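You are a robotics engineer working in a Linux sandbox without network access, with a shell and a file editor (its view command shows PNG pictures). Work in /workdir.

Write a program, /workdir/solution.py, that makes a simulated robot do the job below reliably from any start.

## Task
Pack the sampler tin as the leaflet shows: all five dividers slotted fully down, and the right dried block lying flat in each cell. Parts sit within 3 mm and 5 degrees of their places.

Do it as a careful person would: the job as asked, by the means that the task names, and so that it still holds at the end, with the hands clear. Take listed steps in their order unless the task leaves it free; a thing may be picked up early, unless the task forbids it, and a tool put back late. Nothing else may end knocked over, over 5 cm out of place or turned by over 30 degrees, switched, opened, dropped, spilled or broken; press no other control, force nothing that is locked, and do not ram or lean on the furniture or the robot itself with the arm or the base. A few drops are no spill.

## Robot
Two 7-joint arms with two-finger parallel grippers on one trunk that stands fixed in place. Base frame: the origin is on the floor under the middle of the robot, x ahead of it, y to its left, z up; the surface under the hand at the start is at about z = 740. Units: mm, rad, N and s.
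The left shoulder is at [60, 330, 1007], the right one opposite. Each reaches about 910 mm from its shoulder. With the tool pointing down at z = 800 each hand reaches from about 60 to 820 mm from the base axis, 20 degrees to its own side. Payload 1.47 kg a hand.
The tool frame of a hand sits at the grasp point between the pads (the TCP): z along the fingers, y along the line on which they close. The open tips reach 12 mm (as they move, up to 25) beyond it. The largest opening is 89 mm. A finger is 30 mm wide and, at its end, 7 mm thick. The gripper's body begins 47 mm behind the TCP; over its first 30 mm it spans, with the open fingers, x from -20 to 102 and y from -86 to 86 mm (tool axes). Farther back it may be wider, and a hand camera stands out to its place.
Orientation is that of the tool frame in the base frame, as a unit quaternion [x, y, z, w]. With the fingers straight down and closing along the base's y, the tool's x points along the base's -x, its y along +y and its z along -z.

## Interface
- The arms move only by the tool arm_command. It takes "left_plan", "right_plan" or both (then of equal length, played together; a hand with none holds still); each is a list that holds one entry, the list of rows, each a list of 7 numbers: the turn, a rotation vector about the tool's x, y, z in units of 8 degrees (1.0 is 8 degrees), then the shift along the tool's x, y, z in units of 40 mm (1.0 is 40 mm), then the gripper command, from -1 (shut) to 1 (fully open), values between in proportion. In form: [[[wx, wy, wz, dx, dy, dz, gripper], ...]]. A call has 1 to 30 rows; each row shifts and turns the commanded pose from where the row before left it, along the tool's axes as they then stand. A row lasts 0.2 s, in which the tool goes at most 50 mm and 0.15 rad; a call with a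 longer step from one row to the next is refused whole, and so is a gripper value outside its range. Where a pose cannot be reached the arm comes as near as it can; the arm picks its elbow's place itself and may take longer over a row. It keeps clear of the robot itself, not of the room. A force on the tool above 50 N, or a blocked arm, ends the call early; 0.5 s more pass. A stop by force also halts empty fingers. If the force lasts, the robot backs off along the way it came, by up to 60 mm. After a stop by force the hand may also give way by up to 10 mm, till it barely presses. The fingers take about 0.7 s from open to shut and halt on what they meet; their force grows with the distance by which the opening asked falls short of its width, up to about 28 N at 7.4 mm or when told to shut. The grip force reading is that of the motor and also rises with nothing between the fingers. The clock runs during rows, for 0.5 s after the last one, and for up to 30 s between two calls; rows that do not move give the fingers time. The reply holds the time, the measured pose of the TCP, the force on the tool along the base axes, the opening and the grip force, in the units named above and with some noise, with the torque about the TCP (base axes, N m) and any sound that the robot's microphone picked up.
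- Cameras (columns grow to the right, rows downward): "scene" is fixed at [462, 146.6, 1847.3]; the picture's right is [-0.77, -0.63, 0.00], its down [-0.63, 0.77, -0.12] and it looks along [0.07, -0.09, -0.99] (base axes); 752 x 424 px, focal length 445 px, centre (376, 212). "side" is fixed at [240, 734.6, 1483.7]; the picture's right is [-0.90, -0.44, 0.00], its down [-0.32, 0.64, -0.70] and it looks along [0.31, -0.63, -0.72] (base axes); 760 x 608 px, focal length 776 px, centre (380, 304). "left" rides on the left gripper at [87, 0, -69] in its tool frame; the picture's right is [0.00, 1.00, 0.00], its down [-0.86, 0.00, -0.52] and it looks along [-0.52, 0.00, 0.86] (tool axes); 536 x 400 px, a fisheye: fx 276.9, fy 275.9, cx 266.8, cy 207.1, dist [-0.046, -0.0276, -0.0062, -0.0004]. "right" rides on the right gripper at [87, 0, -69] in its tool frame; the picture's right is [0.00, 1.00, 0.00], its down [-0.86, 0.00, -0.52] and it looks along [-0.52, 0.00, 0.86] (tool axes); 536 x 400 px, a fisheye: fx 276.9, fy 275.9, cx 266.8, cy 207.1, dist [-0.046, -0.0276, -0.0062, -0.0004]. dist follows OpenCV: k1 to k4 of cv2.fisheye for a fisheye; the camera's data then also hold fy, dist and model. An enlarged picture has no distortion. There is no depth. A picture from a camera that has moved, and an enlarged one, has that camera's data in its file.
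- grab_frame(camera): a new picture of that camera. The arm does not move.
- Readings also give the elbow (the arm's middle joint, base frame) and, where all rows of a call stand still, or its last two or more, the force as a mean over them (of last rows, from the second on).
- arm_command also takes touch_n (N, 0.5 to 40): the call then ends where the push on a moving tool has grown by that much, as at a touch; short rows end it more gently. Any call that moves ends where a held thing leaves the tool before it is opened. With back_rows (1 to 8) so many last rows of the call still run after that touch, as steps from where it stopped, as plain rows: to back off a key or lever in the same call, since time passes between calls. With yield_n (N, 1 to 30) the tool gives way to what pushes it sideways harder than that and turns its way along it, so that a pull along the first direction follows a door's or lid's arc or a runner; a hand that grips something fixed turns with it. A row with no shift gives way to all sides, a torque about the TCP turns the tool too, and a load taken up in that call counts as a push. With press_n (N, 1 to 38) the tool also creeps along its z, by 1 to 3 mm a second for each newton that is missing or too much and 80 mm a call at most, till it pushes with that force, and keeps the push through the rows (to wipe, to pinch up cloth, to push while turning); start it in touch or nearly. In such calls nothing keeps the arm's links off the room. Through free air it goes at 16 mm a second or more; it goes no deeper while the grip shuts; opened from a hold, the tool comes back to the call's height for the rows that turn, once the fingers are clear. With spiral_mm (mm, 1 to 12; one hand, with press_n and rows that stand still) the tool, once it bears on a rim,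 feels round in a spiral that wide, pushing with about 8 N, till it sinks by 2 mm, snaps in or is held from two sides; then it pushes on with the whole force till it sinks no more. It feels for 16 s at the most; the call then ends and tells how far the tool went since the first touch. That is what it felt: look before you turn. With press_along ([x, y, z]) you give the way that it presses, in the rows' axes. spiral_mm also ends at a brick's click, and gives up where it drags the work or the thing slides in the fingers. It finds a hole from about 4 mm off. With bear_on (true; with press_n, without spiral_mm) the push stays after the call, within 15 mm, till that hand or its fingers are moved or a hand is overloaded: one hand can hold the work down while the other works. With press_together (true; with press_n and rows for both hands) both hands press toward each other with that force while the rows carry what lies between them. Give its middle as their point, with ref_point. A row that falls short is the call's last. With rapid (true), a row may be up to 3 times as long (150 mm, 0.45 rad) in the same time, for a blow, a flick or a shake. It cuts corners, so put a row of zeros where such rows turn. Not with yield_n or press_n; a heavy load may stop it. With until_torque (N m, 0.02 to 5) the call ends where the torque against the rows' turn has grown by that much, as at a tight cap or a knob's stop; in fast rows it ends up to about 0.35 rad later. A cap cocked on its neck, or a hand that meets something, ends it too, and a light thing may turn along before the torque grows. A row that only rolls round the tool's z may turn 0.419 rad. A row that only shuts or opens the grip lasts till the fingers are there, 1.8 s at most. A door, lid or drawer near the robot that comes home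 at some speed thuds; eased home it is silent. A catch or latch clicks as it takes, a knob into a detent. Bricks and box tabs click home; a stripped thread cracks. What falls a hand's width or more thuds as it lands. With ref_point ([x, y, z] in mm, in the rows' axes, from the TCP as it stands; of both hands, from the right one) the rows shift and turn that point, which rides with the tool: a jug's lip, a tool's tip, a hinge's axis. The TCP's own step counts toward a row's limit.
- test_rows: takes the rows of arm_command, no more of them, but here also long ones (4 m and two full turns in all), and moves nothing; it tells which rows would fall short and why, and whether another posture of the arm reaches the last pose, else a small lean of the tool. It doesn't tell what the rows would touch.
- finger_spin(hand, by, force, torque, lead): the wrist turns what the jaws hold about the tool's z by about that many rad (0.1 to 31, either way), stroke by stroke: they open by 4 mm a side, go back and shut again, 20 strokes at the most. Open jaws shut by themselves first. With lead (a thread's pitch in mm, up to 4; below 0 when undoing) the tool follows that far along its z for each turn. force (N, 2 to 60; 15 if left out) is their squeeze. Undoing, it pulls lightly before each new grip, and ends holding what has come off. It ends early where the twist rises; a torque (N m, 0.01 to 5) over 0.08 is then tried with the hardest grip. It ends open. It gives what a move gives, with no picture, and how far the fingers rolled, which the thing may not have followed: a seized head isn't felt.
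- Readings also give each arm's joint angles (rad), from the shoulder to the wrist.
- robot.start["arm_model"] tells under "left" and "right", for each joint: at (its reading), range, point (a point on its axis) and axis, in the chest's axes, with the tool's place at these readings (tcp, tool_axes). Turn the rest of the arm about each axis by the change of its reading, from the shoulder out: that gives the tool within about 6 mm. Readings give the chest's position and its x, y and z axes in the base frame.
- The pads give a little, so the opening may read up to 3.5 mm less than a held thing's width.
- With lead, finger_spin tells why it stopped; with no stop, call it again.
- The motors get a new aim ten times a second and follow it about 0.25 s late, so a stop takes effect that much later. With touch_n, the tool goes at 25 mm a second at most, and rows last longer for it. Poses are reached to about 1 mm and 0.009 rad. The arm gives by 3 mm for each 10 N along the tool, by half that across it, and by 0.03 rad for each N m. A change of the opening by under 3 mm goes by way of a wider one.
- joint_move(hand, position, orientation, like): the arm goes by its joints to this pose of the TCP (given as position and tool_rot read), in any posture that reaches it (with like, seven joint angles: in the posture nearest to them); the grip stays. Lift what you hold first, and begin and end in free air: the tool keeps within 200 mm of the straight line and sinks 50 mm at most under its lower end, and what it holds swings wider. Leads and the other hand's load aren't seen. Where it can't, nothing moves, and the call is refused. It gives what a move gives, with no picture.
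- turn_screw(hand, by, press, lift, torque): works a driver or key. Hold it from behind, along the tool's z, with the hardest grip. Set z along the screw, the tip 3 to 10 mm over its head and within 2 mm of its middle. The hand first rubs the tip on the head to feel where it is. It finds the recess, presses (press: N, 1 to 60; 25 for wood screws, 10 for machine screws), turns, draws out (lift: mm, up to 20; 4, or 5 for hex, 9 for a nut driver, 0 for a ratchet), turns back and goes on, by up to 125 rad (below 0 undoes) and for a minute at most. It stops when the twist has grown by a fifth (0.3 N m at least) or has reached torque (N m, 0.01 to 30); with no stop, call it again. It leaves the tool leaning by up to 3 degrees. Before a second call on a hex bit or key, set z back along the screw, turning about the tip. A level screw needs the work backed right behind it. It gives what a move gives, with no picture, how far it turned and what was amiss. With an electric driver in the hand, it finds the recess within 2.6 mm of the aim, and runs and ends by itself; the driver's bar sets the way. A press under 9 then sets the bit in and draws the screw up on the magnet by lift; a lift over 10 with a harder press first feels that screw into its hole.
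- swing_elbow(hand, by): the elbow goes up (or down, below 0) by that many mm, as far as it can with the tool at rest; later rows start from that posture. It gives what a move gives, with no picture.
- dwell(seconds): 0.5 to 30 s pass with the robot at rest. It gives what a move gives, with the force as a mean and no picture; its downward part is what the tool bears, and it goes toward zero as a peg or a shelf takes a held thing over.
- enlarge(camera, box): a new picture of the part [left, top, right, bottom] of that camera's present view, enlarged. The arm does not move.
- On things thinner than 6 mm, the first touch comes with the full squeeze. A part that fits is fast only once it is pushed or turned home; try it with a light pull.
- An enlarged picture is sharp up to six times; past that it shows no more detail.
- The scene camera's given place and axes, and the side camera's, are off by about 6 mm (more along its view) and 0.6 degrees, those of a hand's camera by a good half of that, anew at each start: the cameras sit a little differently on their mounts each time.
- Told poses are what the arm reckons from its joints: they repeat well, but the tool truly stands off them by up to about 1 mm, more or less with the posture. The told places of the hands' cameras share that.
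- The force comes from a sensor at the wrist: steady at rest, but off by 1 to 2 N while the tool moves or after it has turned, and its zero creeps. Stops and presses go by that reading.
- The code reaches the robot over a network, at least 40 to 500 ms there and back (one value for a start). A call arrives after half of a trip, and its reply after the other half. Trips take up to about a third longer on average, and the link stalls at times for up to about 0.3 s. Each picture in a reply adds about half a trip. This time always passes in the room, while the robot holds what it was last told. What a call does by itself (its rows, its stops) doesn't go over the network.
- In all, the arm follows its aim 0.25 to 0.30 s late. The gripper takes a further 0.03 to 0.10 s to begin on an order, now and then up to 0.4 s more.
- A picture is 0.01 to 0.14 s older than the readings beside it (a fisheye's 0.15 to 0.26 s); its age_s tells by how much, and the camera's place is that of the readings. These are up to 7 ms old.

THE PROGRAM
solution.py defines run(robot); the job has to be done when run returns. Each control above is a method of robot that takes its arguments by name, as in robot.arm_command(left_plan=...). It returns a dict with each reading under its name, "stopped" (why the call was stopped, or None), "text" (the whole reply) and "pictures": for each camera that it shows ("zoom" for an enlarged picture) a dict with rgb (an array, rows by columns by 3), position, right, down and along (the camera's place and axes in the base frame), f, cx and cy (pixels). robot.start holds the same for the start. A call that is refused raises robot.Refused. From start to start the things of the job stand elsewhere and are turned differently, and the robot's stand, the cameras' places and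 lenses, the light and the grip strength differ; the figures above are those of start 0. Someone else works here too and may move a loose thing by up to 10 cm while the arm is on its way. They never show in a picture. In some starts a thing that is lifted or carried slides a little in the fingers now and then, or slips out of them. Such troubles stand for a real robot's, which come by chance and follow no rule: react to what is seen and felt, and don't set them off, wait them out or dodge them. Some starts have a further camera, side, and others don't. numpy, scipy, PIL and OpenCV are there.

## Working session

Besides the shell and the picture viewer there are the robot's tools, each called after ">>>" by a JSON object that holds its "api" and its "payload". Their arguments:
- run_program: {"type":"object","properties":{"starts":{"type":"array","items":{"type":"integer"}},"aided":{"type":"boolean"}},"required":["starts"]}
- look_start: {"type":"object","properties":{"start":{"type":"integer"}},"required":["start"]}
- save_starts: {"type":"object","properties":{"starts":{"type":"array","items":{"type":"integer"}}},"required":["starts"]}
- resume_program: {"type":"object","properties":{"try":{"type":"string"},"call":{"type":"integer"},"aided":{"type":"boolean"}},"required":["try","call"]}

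Start 0 reads:
t: 0.0
left_position: [439.7, 144.0, 1046.5]
left_tool_rot: [0.0, 1.0, 0.0, 0.0]
left_contact_force: [0.0, 0.0, 0.0]
left_moment: [0.0, 0.0, 0.0]
left_finger_gap: 88.8
left_finger_force: 0.0
left_joint angles: [0.705, -0.197, -0.227, 2.016, -0.045, 1.318, -2.648]
left_elbow: [61.9, 344.0, 1303.8]
right_position: [443.0, -134.7, 1010.3]
right_tool_rot: [0.0, 1.0, 0.0, 0.0]
right_contact_force: [0.0, 0.0, 0.0]
right_moment: [0.0, 0.0, 0.0]
right_finger_gap: 88.8
right_finger_force: 0.1
right_joint angles: [0.935, -0.175, -0.433, 2.086, -0.077, 1.215, -2.606]
right_elbow: [75.0, -345.9, 1304.1]
chest position: [0.2, -0.0, 1006.9]
chest axes: [[1.0, 0.0, 0.0], [0.0, 1.0, 0.0], [0.0, 0.0, 1.0]]
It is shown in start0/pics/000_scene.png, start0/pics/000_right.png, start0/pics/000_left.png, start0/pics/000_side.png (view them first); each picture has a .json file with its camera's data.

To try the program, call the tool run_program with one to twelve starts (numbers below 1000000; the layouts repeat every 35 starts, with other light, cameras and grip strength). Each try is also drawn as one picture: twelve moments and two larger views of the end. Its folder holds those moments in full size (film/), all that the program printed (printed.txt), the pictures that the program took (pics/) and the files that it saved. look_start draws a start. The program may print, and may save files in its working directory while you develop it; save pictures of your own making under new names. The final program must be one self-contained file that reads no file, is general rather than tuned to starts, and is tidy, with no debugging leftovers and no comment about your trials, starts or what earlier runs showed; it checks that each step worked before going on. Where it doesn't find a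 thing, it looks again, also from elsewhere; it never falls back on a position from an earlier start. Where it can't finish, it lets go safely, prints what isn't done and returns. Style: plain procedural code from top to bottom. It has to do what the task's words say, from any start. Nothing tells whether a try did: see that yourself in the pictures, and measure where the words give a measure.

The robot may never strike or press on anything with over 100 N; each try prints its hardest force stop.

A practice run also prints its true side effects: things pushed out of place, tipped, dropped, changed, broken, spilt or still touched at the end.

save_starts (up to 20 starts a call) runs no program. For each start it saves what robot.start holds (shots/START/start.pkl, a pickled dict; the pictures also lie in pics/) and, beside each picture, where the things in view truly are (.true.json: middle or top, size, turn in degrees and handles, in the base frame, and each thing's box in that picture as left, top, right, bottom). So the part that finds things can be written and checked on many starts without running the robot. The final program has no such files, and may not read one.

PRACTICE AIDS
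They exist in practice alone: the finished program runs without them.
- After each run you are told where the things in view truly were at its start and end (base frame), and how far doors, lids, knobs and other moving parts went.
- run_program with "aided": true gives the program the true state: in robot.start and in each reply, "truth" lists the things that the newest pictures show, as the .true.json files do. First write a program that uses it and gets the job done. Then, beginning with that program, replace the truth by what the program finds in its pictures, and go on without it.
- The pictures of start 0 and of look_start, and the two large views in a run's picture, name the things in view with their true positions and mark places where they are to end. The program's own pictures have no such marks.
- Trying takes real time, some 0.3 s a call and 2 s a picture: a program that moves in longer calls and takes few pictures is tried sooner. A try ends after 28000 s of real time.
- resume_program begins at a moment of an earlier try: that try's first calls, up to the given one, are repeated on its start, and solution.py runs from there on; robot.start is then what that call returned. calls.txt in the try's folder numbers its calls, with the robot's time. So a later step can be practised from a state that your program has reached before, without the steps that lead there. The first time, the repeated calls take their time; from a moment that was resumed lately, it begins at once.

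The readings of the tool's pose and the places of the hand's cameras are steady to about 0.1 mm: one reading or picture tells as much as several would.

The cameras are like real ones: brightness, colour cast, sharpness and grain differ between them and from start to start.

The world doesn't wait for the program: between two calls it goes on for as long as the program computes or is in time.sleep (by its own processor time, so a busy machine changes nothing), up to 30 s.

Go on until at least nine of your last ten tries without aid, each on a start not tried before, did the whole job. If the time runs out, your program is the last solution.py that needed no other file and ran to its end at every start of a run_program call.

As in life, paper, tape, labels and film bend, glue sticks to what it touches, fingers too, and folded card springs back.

```bash
cd /workdir; ls -laR . | head -50; cat start0/pics/*.json; nproc; free -g; python3 -c "import cv2, scipy, numpy; print(cv2.__version__, scipy.__version__, numpy.__version__)"
```

```text
.:
total 16
drwxr-xr-x  4 agent agent 4096 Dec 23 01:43 .
drwxr-xr-x 22 root  root  4096 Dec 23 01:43 ..
drwxr-xr-x  2 agent agent 4096 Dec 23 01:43 pics
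drwxr-xr-x  3 agent agent 4096 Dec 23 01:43 start0

./pics:
total 8
drwxr-xr-x 2 agent agent 4096 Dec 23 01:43 .
drwxr-xr-x 4 agent agent 4096 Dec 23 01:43 ..

./start0:
total 12
drwxr-xr-x 3 agent agent 4096 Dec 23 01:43 .
drwxr-xr-x 4 agent agent 4096 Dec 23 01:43 ..
drwxr-xr-x 2 agent agent 4096 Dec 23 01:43 pics

./start0/pics:
total 1856
drwxr-xr-x 2 agent agent   4096 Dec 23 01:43 .
drwxr-xr-x 3 agent agent   4096 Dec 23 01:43 ..
-rw-r--r-- 1 agent agent    269 Jan  1  1970 000_left.json
-rw-r--r-- 1 agent agent 348669 Jan  1  1970 000_left.png
-rw-r--r-- 1 agent agent    274 Jan  1  1970 000_right.json
-rw-r--r-- 1 agent agent 346393 Jan  1  1970 000_right.png
-rw-r--r-- 1 agent agent    196 Jan  1  1970 000_scene.json
-rw-r--r-- 1 agent agent 540023 Jan  1  1970 000_scene.png
-rw-r--r-- 1 agent agent    195 Jan  1  1970 000_side.json
-rw-r--r-- 1 agent agent 630918 Jan  1  1970 000_side.png
{"position": [352.4, 144.1, 1115.7], "right": [-0.001, 1.0, -0.001], "down": [0.8566, 0.0014, 0.516], "along": [0.516, -0.0003, -0.8566], "f": 276.9, "cx": 266.8, "cy": 207.1, "fy": 275.9, "dist": [-0.046, -0.0276, -0.0062, -0.0004], "model": "fisheye", "age_s": 0.217}{"position": [356.4, -134.9, 1078.8], "right": [-0.0004, 1.0, -0.0008], "down": [0.8564, 0.0007, 0.5164], "along": [0.5164, -0.0004, -0.8564], "f": 276.9, "cx": 266.8, "cy": 207.1, "fy": 275.9, "dist": [-0.046, -0.0276, -0.0062, -0.0004], "model": "fisheye", "age_s": 0.229}{"position": [462.0, 146.6, 1847.3], "right": [-0.773, -0.6344, 0.0], "down": [-0.6301, 0.7679, -0.1154], "along": [0.0732, -0.0892, -0.9933], "f": 445.4, "cx": 376.0, "cy": 212.0, "age_s": 0.127}{"position": [240.0, 734.6, 1483.7], "right": [-0.898, -0.4399, 0.0], "down": [-0.3158, 0.6446, -0.6962], "along": [0.3063, -0.6252, -0.7178], "f": 776.3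, "cx": 380.0, "cy": 304.0, "age_s": 0.13}2
               total        used        free      shared  buff/cache   available
Mem:               3           0           3           0           0           3
Swap:              0           0           0
4.12.0 1.16.1 2.3.5
```

View /workdir/start0/pics/000_scene.png

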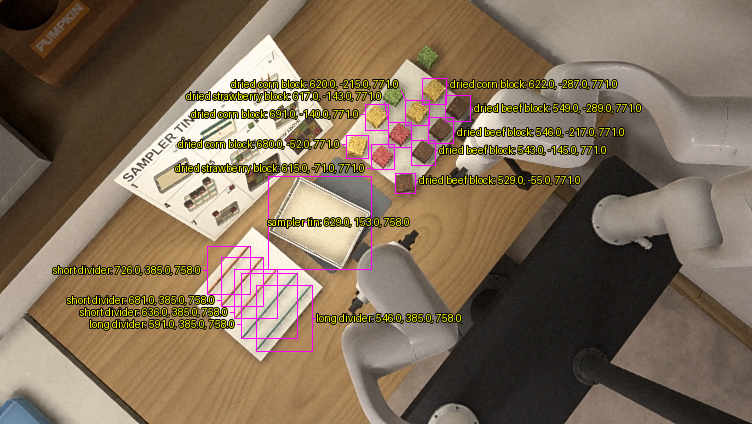

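View /workdir/start0/pics/000_right.png

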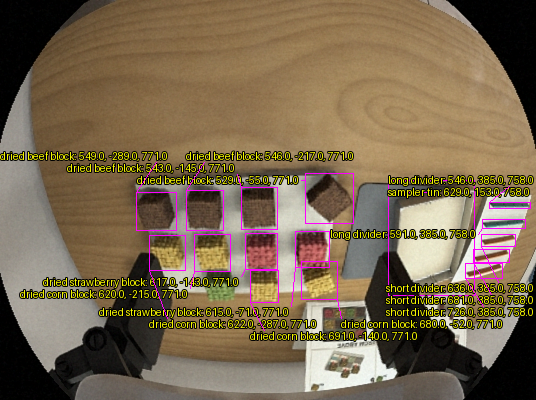

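View /workdir/start0/pics/000_left.png

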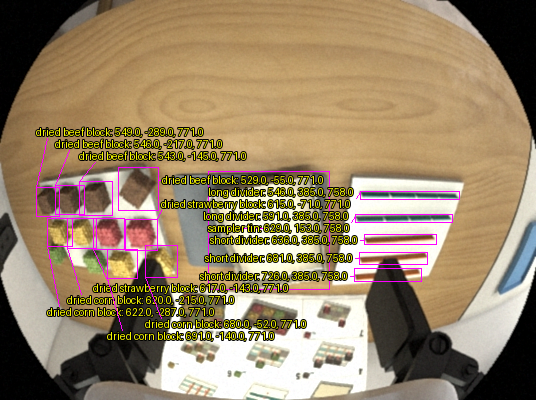

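View /workdir/start0/pics/000_side.png

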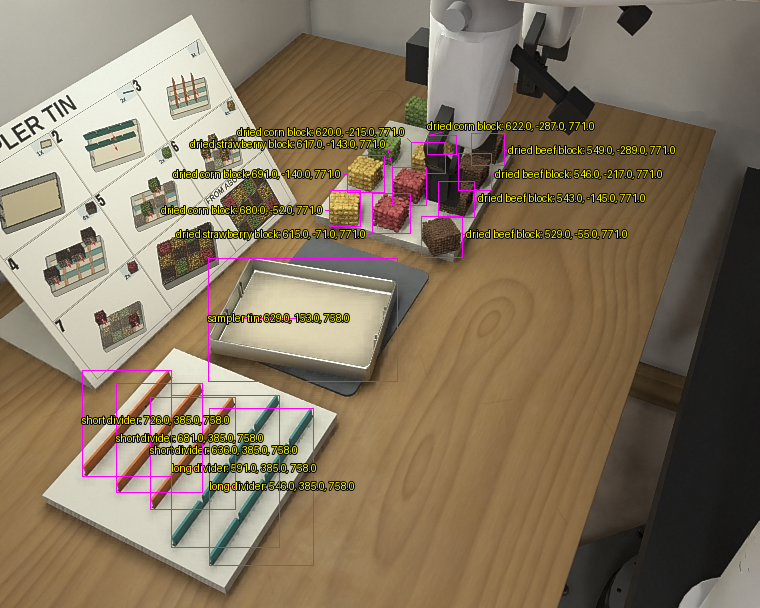

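>>> {"api": "save_starts", "payload": {"starts": [0,1,2,3,4,5,6,7,8,9,10,11,12,13,14,15,16,17,18,19]}}

```text
shots/0: start.pkl, pics/000_scene.true.json, pics/000_right.true.json, pics/000_left.true.json, pics/000_side.true.json
shots/1: start.pkl, pics/000_scene.true.json, pics/000_right.true.json, pics/000_left.true.json, pics/000_side.true.json
shots/2: start.pkl, pics/000_scene.true.json, pics/000_right.true.json, pics/000_left.true.json, pics/000_side.true.json
shots/3: start.pkl, pics/000_scene.true.json, pics/000_right.true.json, pics/000_left.true.json, pics/000_side.true.json
shots/4: start.pkl, pics/000_scene.true.json, pics/000_right.true.json, pics/000_left.true.json, pics/000_side.true.json
shots/5: start.pkl, pics/000_scene.true.json, pics/000_right.true.json, pics/000_left.true.json, pics/000_side.true.json
shots/6: start.pkl, pics/000_scene.true.json, pics/000_right.true.json, pics/000_left.true.json, pics/000_side.true.json
shots/7: start.pkl, pics/000_scene.true.json, pics/000_right.true.json, pics/000_left.true.json, pics/000_side.true.json
shots/8: start.pkl, pics/000_scene.true.json, pics/000_right.true.json, pics/000_left.true.json, pics/000_side.true.json
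shots/9: start.pkl, pics/000_scene.true.json, pics/000_right.true.json, pics/000_left.true.json, pics/000_side.true.json
shots/10: start.pkl, pics/000_scene.true.json, pics/000_right.true.json, pics/000_left.true.json, pics/000_side.true.json
shots/11: start.pkl, pics/000_scene.true.json, pics/000_right.true.json, pics/000_left.true.json, pics/000_side.true.json
shots/12: start.pkl, pics/000_scene.true.json, pics/000_right.true.json, pics/000_left.true.json, pics/000_side.true.json
shots/13: start.pkl, pics/000_scene.true.json, pics/000_right.true.json, pics/000_left.true.json, pics/000_side.true.json
shots/14: start.pkl, pics/000_scene.true.json, pics/000_right.true.json, pics/000_left.true.json, pics/000_side.true.json
shots/15: start.pkl, pics/000_scene.true.json, pics/000_right.true.json, pics/000_left.true.json, pics/000_side.true.json
shots/16: start.pkl, pics/000_scene.true.json, pics/000_right.true.json, pics/000_left.true.json, pics/000_side.true.json
shots/17: start.pkl, pics/000_scene.true.json, pics/000_right.true.json, pics/000_left.true.json, pics/000_side.true.json
shots/18: start.pkl, pics/000_scene.true.json, pics/000_right.true.json, pics/000_left.true.json, pics/000_side.true.json
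shots/19: start.pkl, pics/000_scene.true.json, pics/000_right.true.json, pics/000_left.true.json, pics/000_side.true.json
```

```bash
cd /workdir; ls shots/0/pics; cat shots/0/pics/000_scene.true.json; echo; python3 -c "
import pickle
s=pickle.load(open('shots/0/start.pkl','rb'))
for k,v in s.items():
    if k=='pictures':
        for c,p in v.items(): print(c,{a:(b.shape if a=='rgb' else b) for a,b in p.items()})
    else: print(k,v)
"
```

```text
000_left.json
000_left.png
000_left.true.json
000_right.json
000_right.png
000_right.true.json
000_scene.json
000_scene.png
000_scene.true.json
000_side.json
000_side.png
000_side.true.json
{"time_s": 0.0, "things": [{"name": "sampler tin", "centre": [629.0, 153.0, 758.0], "size": [206.0, 156.0, 26.0], "yaw": 13.0, "tilt": 0, "foot_top_z": [745.0, 771.0], "box": [268, 176, 371, 269]}, {"name": "long divider", "centre": [546.0, 385.0, 758.0], "size": [199.0, 3.0, 22.0], "yaw": -90.0, "tilt": 0, "foot_top_z": [747.0, 769.0], "box": [256, 285, 312, 351]}, {"name": "long divider", "centre": [591.0, 385.0, 758.0], "size": [199.0, 3.0, 22.0], "yaw": -90.0, "tilt": 0, "foot_top_z": [747.0, 769.0], "box": [241, 273, 297, 338]}, {"name": "short divider", "centre": [636.0, 385.0, 758.0], "size": [149.0, 3.0, 22.0], "yaw": -90.0, "tilt": 0, "foot_top_z": [747.0, 769.0], "box": [234, 269, 277, 318]}, {"name": "short divider", "centre": [681.0, 385.0, 758.0], "size": [149.0, 3.0, 22.0], "yaw": -90.0, "tilt": 0, "foot_top_z": [747.0, 769.0], "box": [221, 257, 263, 306]}, {"name": "short divider", "centre": [726.0, 385.0, 758.0], "size": [149.0, 3.0, 22.0], "yaw": -90.0, "tilt": 0, "foot_top_z": [747.0, 769.0], "box": [207, 246, 250, 294]}, {"name": "dried beef block", "centre": [529.0, -55.0, 771.0], "size": [42.0, 42.0, 32.0], "yaw": -43.0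, "tilt": 0, "foot_top_z": [755.0, 787.0], "box": [395, 173, 415, 193]}, {"name": "dried beef block", "centre": [543.0, -145.0, 771.0], "size": [42.0, 42.0, 32.0], "yaw": -87.0, "tilt": 0, "foot_top_z": [755.0, 787.0], "box": [411, 140, 435, 165]}, {"name": "dried beef block", "centre": [546.0, -217.0, 771.0], "size": [42.0, 42.0, 32.0], "yaw": -91.0, "tilt": 0, "foot_top_z": [755.0, 787.0], "box": [428, 117, 453, 143]}, {"name": "dried beef block", "centre": [549.0, -289.0, 771.0], "size": [42.0, 42.0, 32.0], "yaw": -86.0, "tilt": 0, "foot_top_z": [755.0, 787.0], "box": [445, 95, 470, 121]}, {"name": "dried strawberry block", "centre": [615.0, -71.0, 771.0], "size": [42.0, 42.0, 32.0], "yaw": -89.0, "tilt": 0, "foot_top_z": [755.0, 787.0], "box": [371, 144, 394, 169]}, {"name": "dried strawberry block", "centre": [617.0, -143.0, 771.0], "size": [42.0, 42.0, 32.0], "yaw": -88.0, "tilt": 0, "foot_top_z": [755.0, 787.0], "box": [388, 122, 411, 147]}, {"name": "dried corn block", "centre": [620.0, -215.0, 771.0], "size": [42.0, 42.0, 32.0], "yaw": -84.0, "tilt": 0, "foot_top_z": [755.0, 787.0], "box": [405, 100, 429, 125]}, {"name": "dried corn block", "centre": [622.0, -287.0, 771.0], "size": [42.0, 42.0, 32.0], "yaw": -91.0, "tilt": 0, "foot_top_z": [755.0, 787.0], "box": [422, 78, 446, 104]}, {"name": "dried corn block", "centre": [680.0, -52.0, 771.0], "size": [42.0, 42.0, 32.0], "yaw": -157.0, "tilt": 0, "foot_top_z": [755.0, 787.0], "box": [346, 135, 368, 158]}, {"name": "dried corn block", "centre": [691.0, -140.0, 771.0], "size": [42.0, 42.0, 32.0], "yaw": -91.0, "tilt": 0, "foot_top_z": [755.0, 787.0], "box": [365, 104, 388, 130]}]}
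stopped None
text t: 0.0
left_position: [439.7, 144.0, 1046.5]
left_tool_rot: [0.0, 1.0, 0.0, 0.0]
left_contact_force: [0.0, 0.0, 0.0]
left_moment: [0.0, 0.0, 0.0]
left_finger_gap: 88.8
left_finger_force: 0.0
left_joint angles: [0.705, -0.197, -0.227, 2.016, -0.045, 1.318, -2.648]
left_elbow: [61.9, 344.0, 1303.8]
right_position: [443.0, -134.7, 1010.3]
right_tool_rot: [0.0, 1.0, 0.0, 0.0]
right_contact_force: [0.0, 0.0, 0.0]
right_moment: [0.0, 0.0, 0.0]
right_finger_gap: 88.8
right_finger_force: 0.1
right_joint angles: [0.935, -0.175, -0.433, 2.086, -0.077, 1.215, -2.606]
right_elbow: [75.0, -345.9, 1304.1]
chest position: [0.2, -0.0, 1006.9]
chest axes: [[1.0, 0.0, 0.0], [0.0, 1.0, 0.0], [0.0, 0.0, 1.0]]
t 0.0
left_position [439.7, 144.0, 1046.5]
left_tool_rot [0.0, 1.0, 0.0, 0.0]
left_contact_force [0.0, 0.0, 0.0]
left_moment [0.0, 0.0, 0.0]
left_finger_gap 88.8
left_finger_force 0.0
left_joint angles [0.705, -0.197, -0.227, 2.016, -0.045, 1.318, -2.648]
left_elbow [61.9, 344.0, 1303.8]
right_position [443.0, -134.7, 1010.3]
right_tool_rot [0.0, 1.0, 0.0, 0.0]
right_contact_force [0.0, 0.0, 0.0]
right_moment [0.0, 0.0, 0.0]
right_finger_gap 88.8
right_finger_force 0.1
right_joint angles [0.935, -0.175, -0.433, 2.086, -0.077, 1.215, -2.606]
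right_elbow [75.0, -345.9, 1304.1]
chest position [0.2, -0.0, 1006.9]
chest axes [[1.0, 0.0, 0.0], [0.0, 1.0, 0.0], [0.0, 0.0, 1.0]]
scene {'position': array([ 462. ,  146.6, 1847.3]), 'right': array([-0.773 , -0.6344,  0.    ]), 'down': array([-0.6301,  0.7679, -0.1154]), 'along': array([ 0.0732, -0.0892, -0.9933]), 'f': 445.4, 'cx': 376.0, 'cy': 212.0, 'age_s': 0.127, 'rgb': (424, 752, 3)}
right {'position': array([ 356.4, -134.9, 1078.8]), 'right': array([-4.e-04,  1.e+00, -8.e-04]), 'down': array([8.564e-01, 7.000e-04, 5.164e-01]), 'along': array([ 5.164e-01, -4.000e-04, -8.564e-01]), 'f': 276.9, 'cx': 266.8, 'cy': 207.1, 'fy': 275.9, 'dist': array([-0.046 , -0.0276, -0.0062, -0.0004]), 'model': 'fisheye', 'age_s': 0.229, 'rgb': (400, 536, 3)}
left {'position': array([ 352.4,  144.1, 1115.7]), 'right': array([-0.001,  1.   , -0.001]), 'down': array([0.8566, 0.0014, 0.516 ]), 'along': array([ 5.160e-01, -3.000e-04, -8.566e-01]), 'f': 276.9, 'cx': 266.8, 'cy': 207.1, 'fy': 275.9, 'dist': array([-0.046 , -0.0276, -0.0062, -0.0004]), 'model': 'fisheye', 'age_s': 0.217, 'rgb': (400, 536, 3)}
side {'position': array([ 240. ,  734.6, 1483.7]), 'right': array([-0.898 , -0.4399,  0.    ]), 'down': array([-0.3158,  0.6446, -0.6962]), 'along': array([ 0.3063, -0.6252, -0.7178]), 'f': 776.3, 'cx': 380.0, 'cy': 304.0, 'age_s': 0.13, 'rgb': (608, 760, 3)}
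arm_model {'left': {'at': [0.70564, -0.1967, -0.22689, 2.01638, -0.0452, 1.31755, -2.64714], 'range': [[-3.05433, 3.05433], [-2.02458, 2.05949], [-3.05433, 3.05433], [-0.05236, 3.15905], [-3.05433, 3.05433], [-1.65806, 3.10669], [-3.05433, 3.05433]], 'point': [[60.0, 330.0, 0.0], [60.0, 330.0, 0.0], [16.4, 367.1, 287.4], [62.3, 343.6, 297.3], [372.9, 180.2, 286.4], [372.9, 180.2, 286.4], [439.8, 144.1, 189.4]], 'axis': [[0.0, 0.0, -1.0], [0.6486, 0.7612, 0.0], [0.1487, -0.1267, -0.9807], [0.464, 0.8848, -0.044], [-0.8521, 0.4593, 0.2508], [0.4744, 0.8803, -0.0002], [0.0003, 0.0, 1.0]], 'slides': [False, False, False, False, False, False, False], 'tcp': [439.7, 144.1, 39.6], 'tool_axes': [[-1.0, -0.0002, 0.0003], [-0.0002, 1.0, 0.0], [-0.0003, 0.0, -1.0]]}, 'right': {'at': [0.93585, -0.17436, -0.43232, 2.08567, -0.07732, 1.21527, -2.60508], 'range': [[-3.05433, 3.05433], [-2.02458, 2.05949], [-3.05433, 3.05433], [-0.05236, 3.15905], [-3.05433, 3.05433], [-1.65806, 3.10669], [-3.05433, 3.05433]], 'point': [[60.0, -330.0, 0.0], [60.0, -330.0, 0.0], [29.8, -370.9, 288.6], [75.4, -346.2, 296.8], [377.6, -173.5, 250.1], [377.6, -173.5, 250.1], [443.0, -134.7, 153.1]], 'axis': [[0.0, 0.0, 1.0], [-0.8051, 0.5932, 0.0], [-0.1029, -0.1397, 0.9848], [-0.4862, 0.8708, 0.0727], [0.8059, 0.479, -0.3479], [-0.5109, 0.8597, 0.0003], [0.0001, 0.0004, -1.0]], 'slides': [False, False, False, False, False, False, False], 'tcp': [443.0, -134.6, 3.3], 'tool_axes': [[-1.0, 0.0003, -0.0001], [0.0003, 1.0, 0.0004], [0.0001, 0.0004, -1.0]]}}
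```

```bash
cd /workdir; mkdir -p v; python3 -c "
import pickle,cv2,numpy as np
ims=[]
for i in range(20):
    s=pickle.load(open(f'shots/{i}/start.pkl','rb'))
    ims.append(cv2.putText(s['pictures']['scene']['rgb'][...,::-1].copy(),str(i),(5,25),0,1,(0,255,255),2))
for k in range(0,20,6):
    g=ims[k:k+6]
    while len(g)<6: g.append(np.zeros_like(ims[0]))
    cv2.imwrite(f'v/sc{k}.png',np.vstack([np.hstack(g[j:j+2]) for j in (0,2,4)]))
"
```

```text
(no output)
```

View /workdir/v/sc0.png

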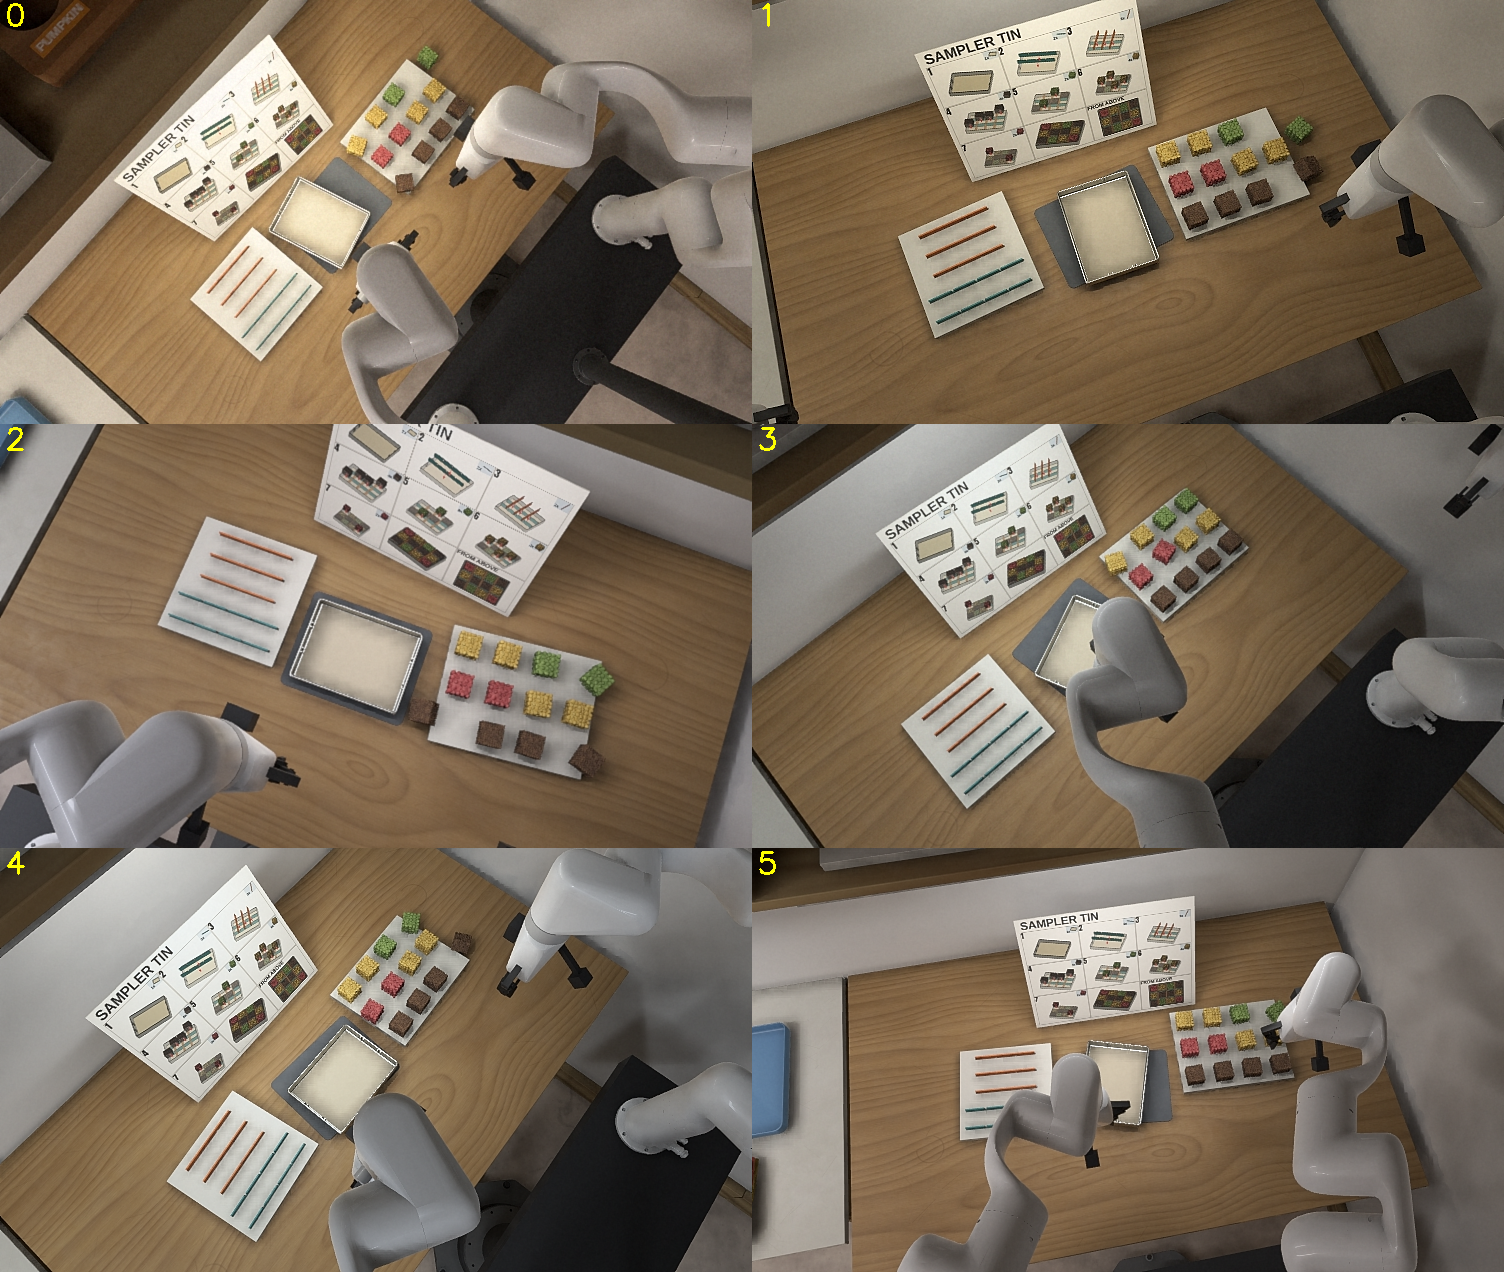

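View /workdir/v/sc6.png

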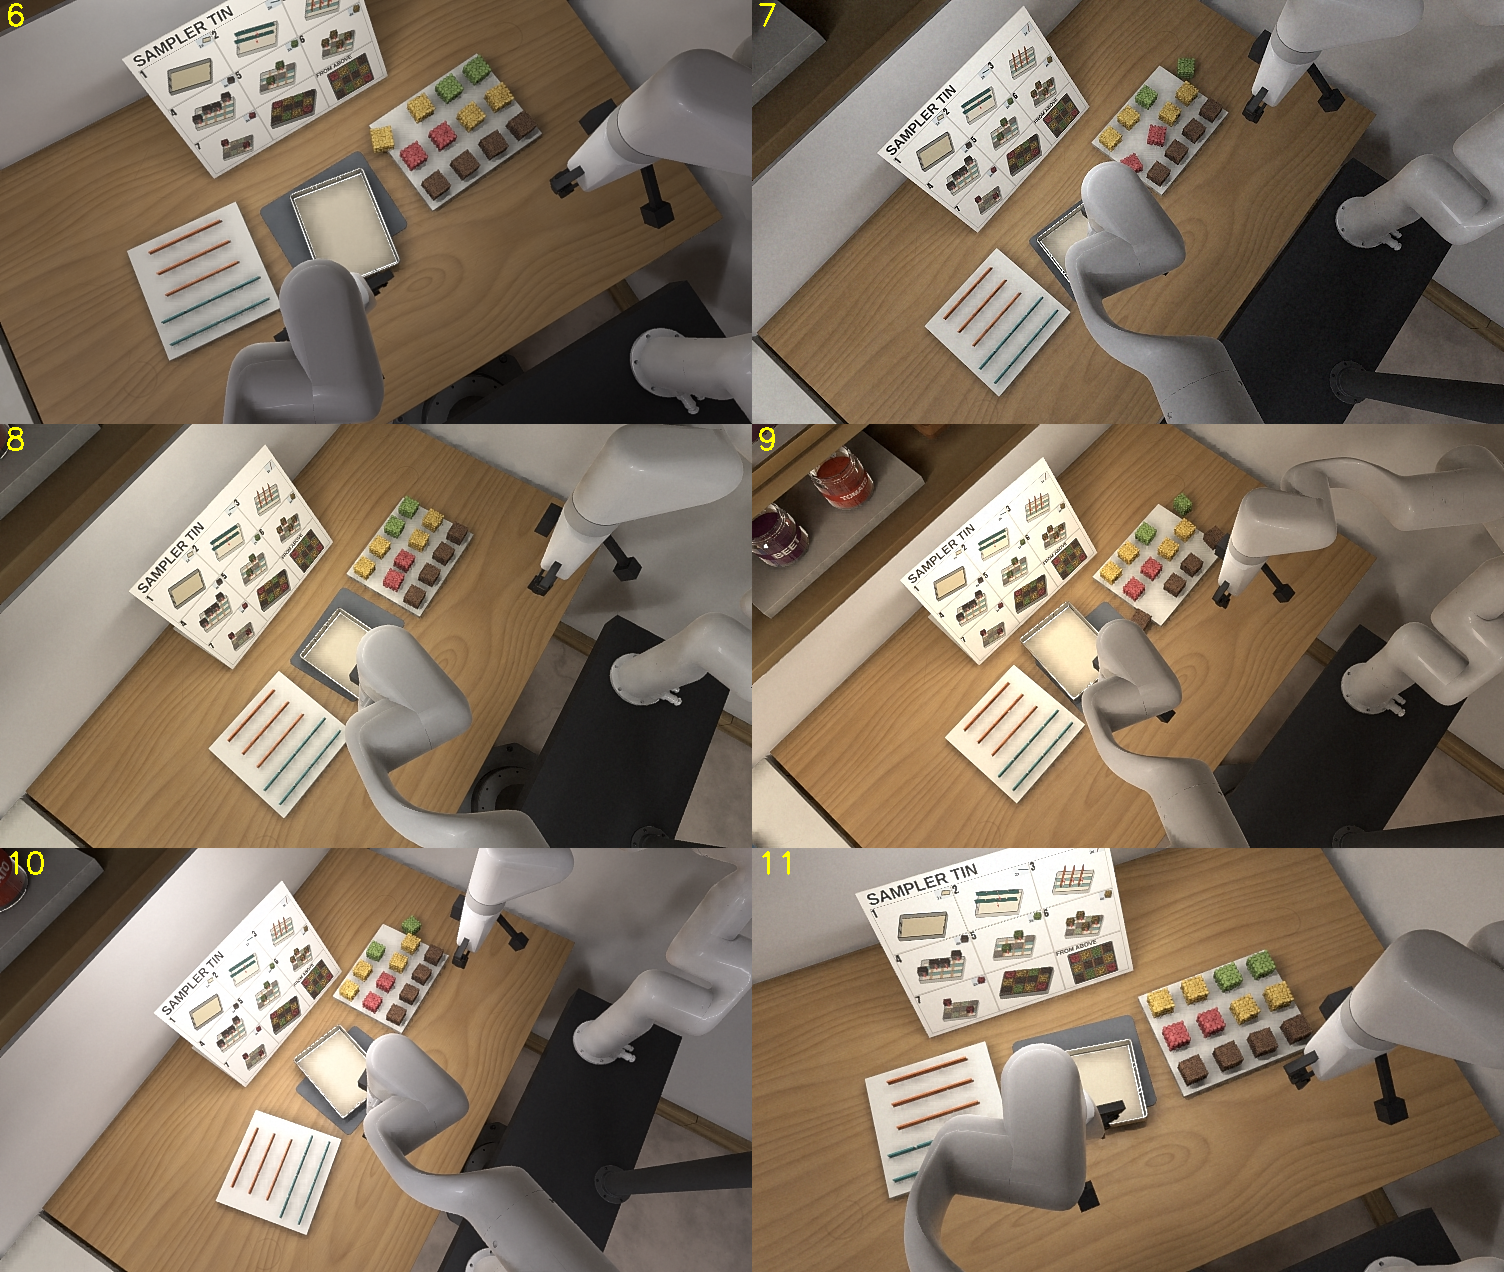

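View /workdir/v/sc12.png

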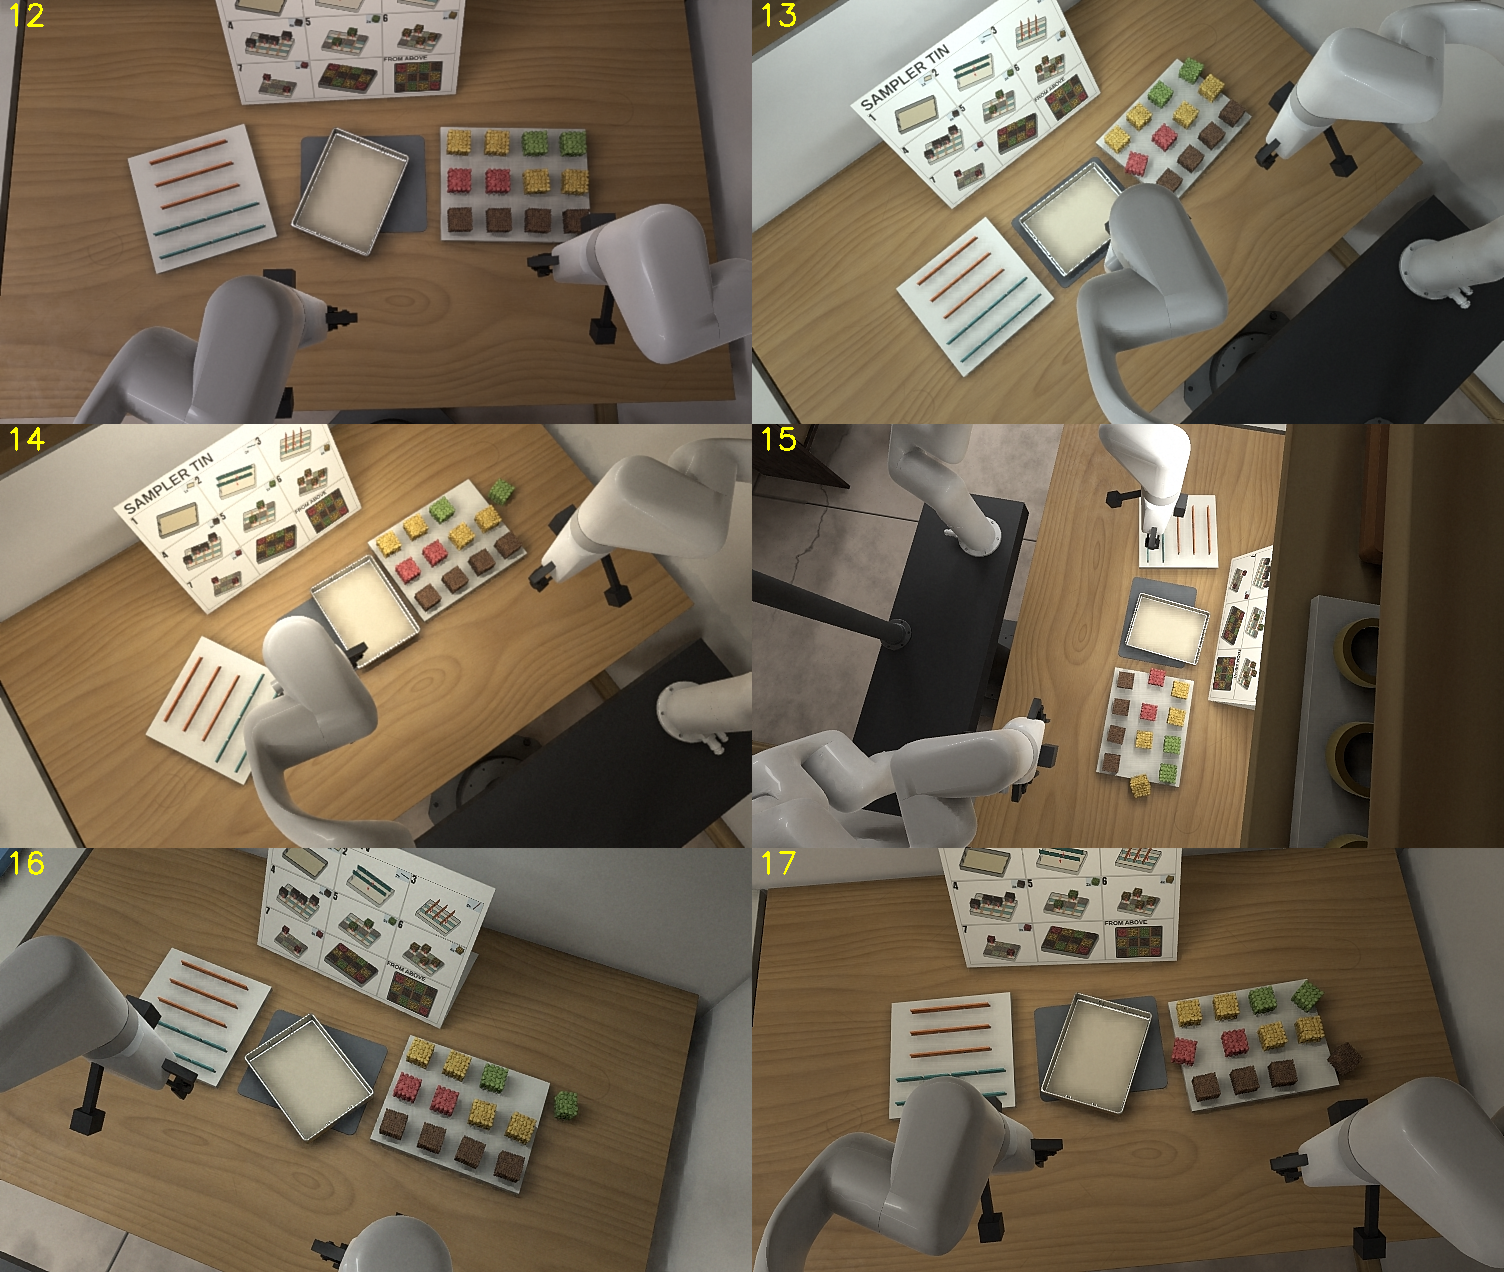

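```bash
cd /workdir; cat > tr.py <<'E'
import json,glob,pickle,sys
def truth(i):
    out=[]
    for f in glob.glob(f'shots/{i}/pics/*.true.json'):
        for t in json.load(open(f))['things']:
            if not any(o['name']==t['name'] and o['centre']==t['centre'] for o in out): out.append(t)
    return out
if __name__=='__main__':
  for i in map(int,sys.argv[1:]):
    s=pickle.load(open(f'shots/{i}/start.pkl','rb'))
    T=truth(i)
    print(i,list(s['pictures']),s['left_position'],s['right_position'],s['left_tool_rot'],s['chest position'],s['pictures']['scene']['position'],s['pictures']['scene']['f'])
    for t in T:
        if 'tin' in t['name']: print('   tin',t['centre'],t['size'],t['yaw'],t['foot_top_z'])
    print('   div',[(t['centre'][:2],t['yaw']) for t in T if 'divider' in t['name']][::4], {tuple(t['size']) for t in T}, len(T), {t['name'] for t in T if not any(k in t['name'] for k in ('tin','divider','beef','corn','straw'))}, {t['centre'][2] for t in T if 'block' in t['name']})
E
python3 tr.py $(seq 0 19)
cat > solution.py <<'E'
import numpy as np, cv2
def run(robot):
    print(robot.start.get('truth'))
    print([a for a in dir(robot) if not a.startswith('_')])
    for name,cam,box in [('a','scene',[160,0,420,190]),('b','scene',[320,80,410,150]),('c','scene',[280,160,420,300]),('d','scene',[140,180,300,345]),('e','scene',[390,90,580,250])]:
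        r=robot.enlarge(camera=cam,box=box)
        p=r['pictures']['zoom']
        print(r['text'],{a:(b.shape if a=='rgb' else b) for a,b in p.items()})
E
```

```text
0 ['scene', 'right', 'left', 'side'] [439.7, 144.0, 1046.5] [443.0, -134.7, 1010.3] [0.0, 1.0, 0.0, 0.0] [0.2, -0.0, 1006.9] [ 462.   146.6 1847.3] 445.4
   tin [629.0, 153.0, 758.0] [206.0, 156.0, 26.0] 13.0 [745.0, 771.0]
   div [([546.0, 385.0], -90.0), ([726.0, 385.0], -90.0)] {(199.0, 3.0, 22.0), (42.0, 42.0, 32.0), (206.0, 156.0, 26.0), (149.0, 3.0, 22.0)} 16 set() {771.0}
1 ['scene', 'right', 'left', 'side'] [463.8, 651.7, 1009.2] [461.0, -299.3, 1042.0] [-0.001, 1.0, 0.0, 0.0] [-0.1, 0.1, 1007.0] [ 291.5  137.  1905.5] 582.5
   tin [657.0, 58.0, 758.0] [206.0, 156.0, 26.0] 179.0 [745.0, 771.0]
   div [([596.0, 336.0], -85.0), ([775.0, 352.0], -85.0)] {(199.0, 3.0, 22.0), (42.0, 42.0, 32.0), (206.0, 156.0, 26.0), (149.0, 3.0, 22.0)} 16 set() {771.0, 763.0}
2 ['scene', 'right', 'left', 'side'] [389.4, 39.2, 1062.2] [362.2, -288.5, 1086.8] [0.0, 1.0, 0.0, 0.0] [-0.1, -0.1, 1007.0] [ 456.6 -113.9 1820.6] 582.5
   tin [605.0, -22.0, 758.0] [206.0, 156.0, 26.0] -88.0 [745.0, 771.0]
   div [([550.0, 232.0], -89.0), ([729.0, 237.0], -89.0)] {(199.0, 3.0, 22.0), (42.0, 42.0, 32.0), (206.0, 156.0, 26.0), (149.0, 3.0, 22.0)} 16 set() {771.0, 763.0}
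3 ['scene', 'right', 'left', 'side'] [446.4, 122.3, 1016.1] [260.6, -544.5, 1086.8] [0.0, 1.0, 0.001, -0.001] [0.0, -0.1, 1007.1] [ 287.5  274.3 1891.2] 544.3
   tin [604.0, 82.0, 758.0] [206.0, 156.0, 26.0] -66.0 [745.0, 771.0]
   div [([541.0, 368.0], -91.0), ([721.0, 364.0], -91.0)] {(199.0, 3.0, 22.0), (42.0, 42.0, 32.0), (206.0, 156.0, 26.0), (149.0, 3.0, 22.0)} 16 set() {771.0}
4 ['scene', 'right', 'left', 'side'] [444.7, 129.0, 1052.4] [468.9, -314.9, 989.0] [0.0, 1.0, 0.0, 0.0] [0.1, -0.1, 1007.0] [ 408.2  212.2 1781.1] 469.2
   tin [645.0, 12.0, 758.0] [206.0, 156.0, 26.0] 91.0 [745.0, 771.0]
   div [([600.0, 275.0], -82.0), ([779.0, 300.0], -82.0)] {(199.0, 3.0, 22.0), (42.0, 42.0, 32.0), (206.0, 156.0, 26.0), (149.0, 3.0, 22.0)} 16 set() {771.0, 763.0}
5 ['scene', 'right', 'left', 'side'] [449.3, 110.0, 1018.2] [549.8, -342.0, 1017.1] [0.0, 1.0, 0.0, 0.0] [-0.1, -0.1, 1006.8] [ 146.7   87.  2131.7] 582.5
   tin [607.0, 33.0, 758.0] [206.0, 156.0, 26.0] -17.0 [745.0, 771.0]
   div [([549.0, 304.0], -95.0), ([728.0, 289.0], -95.0)] {(199.0, 3.0, 22.0), (42.0, 42.0, 32.0), (206.0, 156.0, 26.0), (149.0, 3.0, 22.0)} 16 set() {771.0}
6 ['scene', 'right', 'left', 'side'] [439.7, 145.7, 1030.3] [427.9, -253.2, 1078.6] [-0.001, 1.0, 0.0, 0.0] [0.0, -0.0, 1007.0] [ 390.4  111.  1815.2] 540.1
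   tin [584.0, 71.0, 758.0] [206.0, 156.0, 26.0] 172.0 [745.0, 771.0]
   div [([546.0, 362.0], -94.0), ([725.0, 348.0], -94.0)] {(199.0, 3.0, 22.0), (42.0, 42.0, 32.0), (206.0, 156.0, 26.0), (149.0, 3.0, 22.0)} 16 set() {771.0}
7 ['scene', 'right', 'left', 'side'] [449.0, 112.1, 1024.6] [393.8, -243.6, 1091.2] [-0.002, 1.0, -0.002, 0.001] [-0.0, 0.0, 1007.0] [ 325.4  244.3 1831.1] 469.0
   tin [539.0, 103.0, 758.0] [206.0, 156.0, 26.0] -103.0 [745.0, 771.0]
   div [([497.0, 377.0], -91.0), ([677.0, 373.0], -91.0)] {(199.0, 3.0, 22.0), (42.0, 42.0, 32.0), (206.0, 156.0, 26.0), (149.0, 3.0, 22.0)} 16 set() {771.0}
8 ['scene', 'right', 'left', 'side'] [511.9, 87.0, 1010.6] [390.1, -249.0, 1092.8] [-0.001, 1.0, 0.0, -0.001] [0.1, -0.0, 1007.0] [ 435.4  222.3 1767. ] 435.7
   tin [656.0, -10.0, 758.0] [206.0, 156.0, 26.0] 177.0 [745.0, 771.0]
   div [([594.0, 251.0], -96.0), ([773.0, 233.0], -96.0)] {(199.0, 3.0, 22.0), (42.0, 42.0, 32.0), (206.0, 156.0, 26.0), (149.0, 3.0, 22.0)} 16 set() {771.0}
9 ['scene', 'right', 'left', 'side'] [449.0, 111.6, 1032.1] [418.0, -199.1, 1046.8] [0.0, 1.0, 0.0, 0.0] [-0.1, -0.2, 1007.1] [ 248.3  333.9 2103.8] 582.5
   tin [668.0, 55.0, 758.0] [206.0, 156.0, 26.0] 172.0 [745.0, 771.0]
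   div [([546.0, 285.0], -90.0), ([726.0, 285.0], -90.0)] {(199.0, 3.0, 22.0), (42.0, 42.0, 32.0), (206.0, 156.0, 26.0), (149.0, 3.0, 22.0)} 16 set() {771.0, 759.0}
10 ['scene', 'right', 'left', 'side'] [434.8, 159.6, 993.0] [459.4, -245.7, 997.0] [-0.001, 1.0, 0.0, 0.0] [-0.1, -0.0, 1007.0] [ 360.4  337.4 1789.7] 418.7
   tin [609.0, 90.0, 758.0] [206.0, 156.0, 26.0] -19.0 [745.0, 771.0]
   div [([517.0, 357.0], -78.0), ([693.0, 393.0], -78.0)] {(199.0, 3.0, 22.0), (42.0, 42.0, 32.0), (206.0, 156.0, 26.0), (149.0, 3.0, 22.0)} 16 set() {771.0}
11 ['scene', 'right', 'left', 'side'] [454.6, 88.4, 997.4] [406.5, -276.1, 1052.4] [-0.001, 1.0, 0.0, 0.0] [-0.1, -0.1, 1006.9] [ 262.5   78.5 1781.9] 582.5
   tin [587.0, 26.0, 758.0] [206.0, 156.0, 26.0] -100.0 [745.0, 771.0]
   div [([550.0, 294.0], -93.0), ([729.0, 285.0], -93.0)] {(199.0, 3.0, 22.0), (42.0, 42.0, 32.0), (206.0, 156.0, 26.0), (149.0, 3.0, 22.0)} 16 set() {771.0}
12 ['scene', 'right', 'left', 'side'] [437.5, 151.5, 1068.3] [504.9, -245.5, 991.7] [0.0, 1.0, 0.0, 0.0] [0.0, 0.2, 1007.0] [ 437.    51.1 1823. ] 582.5
   tin [672.0, 83.0, 758.0] [206.0, 156.0, 26.0] -24.0 [745.0, 771.0]
   div [([583.0, 340.0], -74.0), ([755.0, 391.0], -74.0)] {(199.0, 3.0, 22.0), (42.0, 42.0, 32.0), (206.0, 156.0, 26.0), (149.0, 3.0, 22.0)} 16 set() {771.0}
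13 ['scene', 'right', 'left', 'side'] [430.7, 168.6, 1060.1] [434.8, -159.7, 1001.8] [-0.001, 1.0, 0.0, 0.0] [-0.2, 0.1, 1007.0] [ 359.6  262.9 1795.7] 506.8
   tin [616.0, 165.0, 758.0] [206.0, 156.0, 26.0] -90.0 [745.0, 771.0]
   div [([541.0, 426.0], -89.0), ([721.0, 430.0], -89.0)] {(199.0, 3.0, 22.0), (42.0, 42.0, 32.0), (206.0, 156.0, 26.0), (149.0, 3.0, 22.0)} 16 set() {771.0}
14 ['scene', 'right', 'left', 'side'] [489.5, 269.3, 1019.1] [432.3, -165.6, 1019.2] [-0.001, 1.0, 0.0, 0.0] [0.1, -0.1, 1007.2] [ 344.4  267.5 1838.3] 517.5
   tin [616.0, 110.0, 758.0] [206.0, 156.0, 26.0] -2.0 [745.0, 771.0]
   div [([531.0, 425.0], -60.0), ([687.0, 516.0], -60.0)] {(199.0, 3.0, 22.0), (42.0, 42.0, 32.0), (206.0, 156.0, 26.0), (149.0, 3.0, 22.0)} 16 set() {771.0}
15 ['scene', 'right', 'left', 'side'] [570.3, 320.2, 1009.7] [422.0, -190.7, 1073.6] [0.0, 1.0, 0.0, 0.001] [0.0, 0.0, 1006.9] [ 574.4 -102.7 1825.4] 392.2
   tin [652.0, 146.0, 758.0] [206.0, 156.0, 26.0] 173.0 [745.0, 771.0]
   div [([548.0, 431.0], -80.0), ([725.0, 462.0], -80.0)] {(199.0, 3.0, 22.0), (42.0, 42.0, 32.0), (206.0, 156.0, 26.0), (149.0, 3.0, 22.0)} 16 set() {771.0, 767.0}
16 ['scene', 'right', 'left', 'side'] [485.3, 88.8, 1062.0] [359.1, -291.9, 1092.6] [-0.001, 1.0, -0.001, 0.0] [-0.1, 0.0, 1007.1] [ 340.9 -278.8 1797.1] 582.5
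   tin [646.0, -36.0, 758.0] [206.0, 156.0, 26.0] -122.0 [745.0, 771.0]
   div [([597.0, 234.0], -93.0), ([777.0, 226.0], -93.0)] {(199.0, 3.0, 22.0), (42.0, 42.0, 32.0), (206.0, 156.0, 26.0), (149.0, 3.0, 22.0)} 16 set() {771.0}
17 ['scene', 'right', 'left', 'side'] [437.8, 150.1, 1016.5] [383.6, -258.6, 1073.9] [-0.002, 1.0, -0.001, -0.001] [0.0, 0.2, 1007.1] [ 313.3   -8.3 1801.7] 582.5
   tin [661.0, 19.0, 758.0] [206.0, 156.0, 26.0] -22.0 [745.0, 771.0]
   div [([597.0, 293.0], -89.0), ([777.0, 295.0], -89.0)] {(199.0, 3.0, 22.0), (42.0, 42.0, 32.0), (206.0, 156.0, 26.0), (149.0, 3.0, 22.0)} 16 set() {771.0, 764.0}
18 ['scene', 'right', 'left', 'side'] [496.0, 197.5, 994.8] [409.3, -216.0, 1078.3] [-0.001, 1.0, 0.0, 0.0] [-0.2, 0.0, 1006.9] [ 390.3  192.3 1812.5] 512.0
   tin [579.0, 76.0, 758.0] [206.0, 156.0, 26.0] -5.0 [745.0, 771.0]
   div [([553.0, 330.0], -64.0), ([715.0, 409.0], -64.0)] {(199.0, 3.0, 22.0), (42.0, 42.0, 32.0), (206.0, 156.0, 26.0), (149.0, 3.0, 22.0)} 16 set() {771.0, 765.0}
19 ['scene', 'right', 'left', 'side'] [452.2, 97.6, 1050.2] [442.4, -223.1, 1071.5] [-0.001, 1.0, 0.0, -0.001] [-0.2, -0.1, 1006.9] [4.2060e+02 1.2000e+00 1.8106e+03] 582.5
   tin [695.0, 59.0, 758.0] [206.0, 156.0, 26.0] -170.0 [745.0, 771.0]
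   div [([596.0, 285.0], -90.0), ([776.0, 285.0], -90.0)] {(199.0, 3.0, 22.0), (42.0, 42.0, 32.0), (206.0, 156.0, 26.0), (149.0, 3.0, 22.0)} 16 set() {771.0}
```

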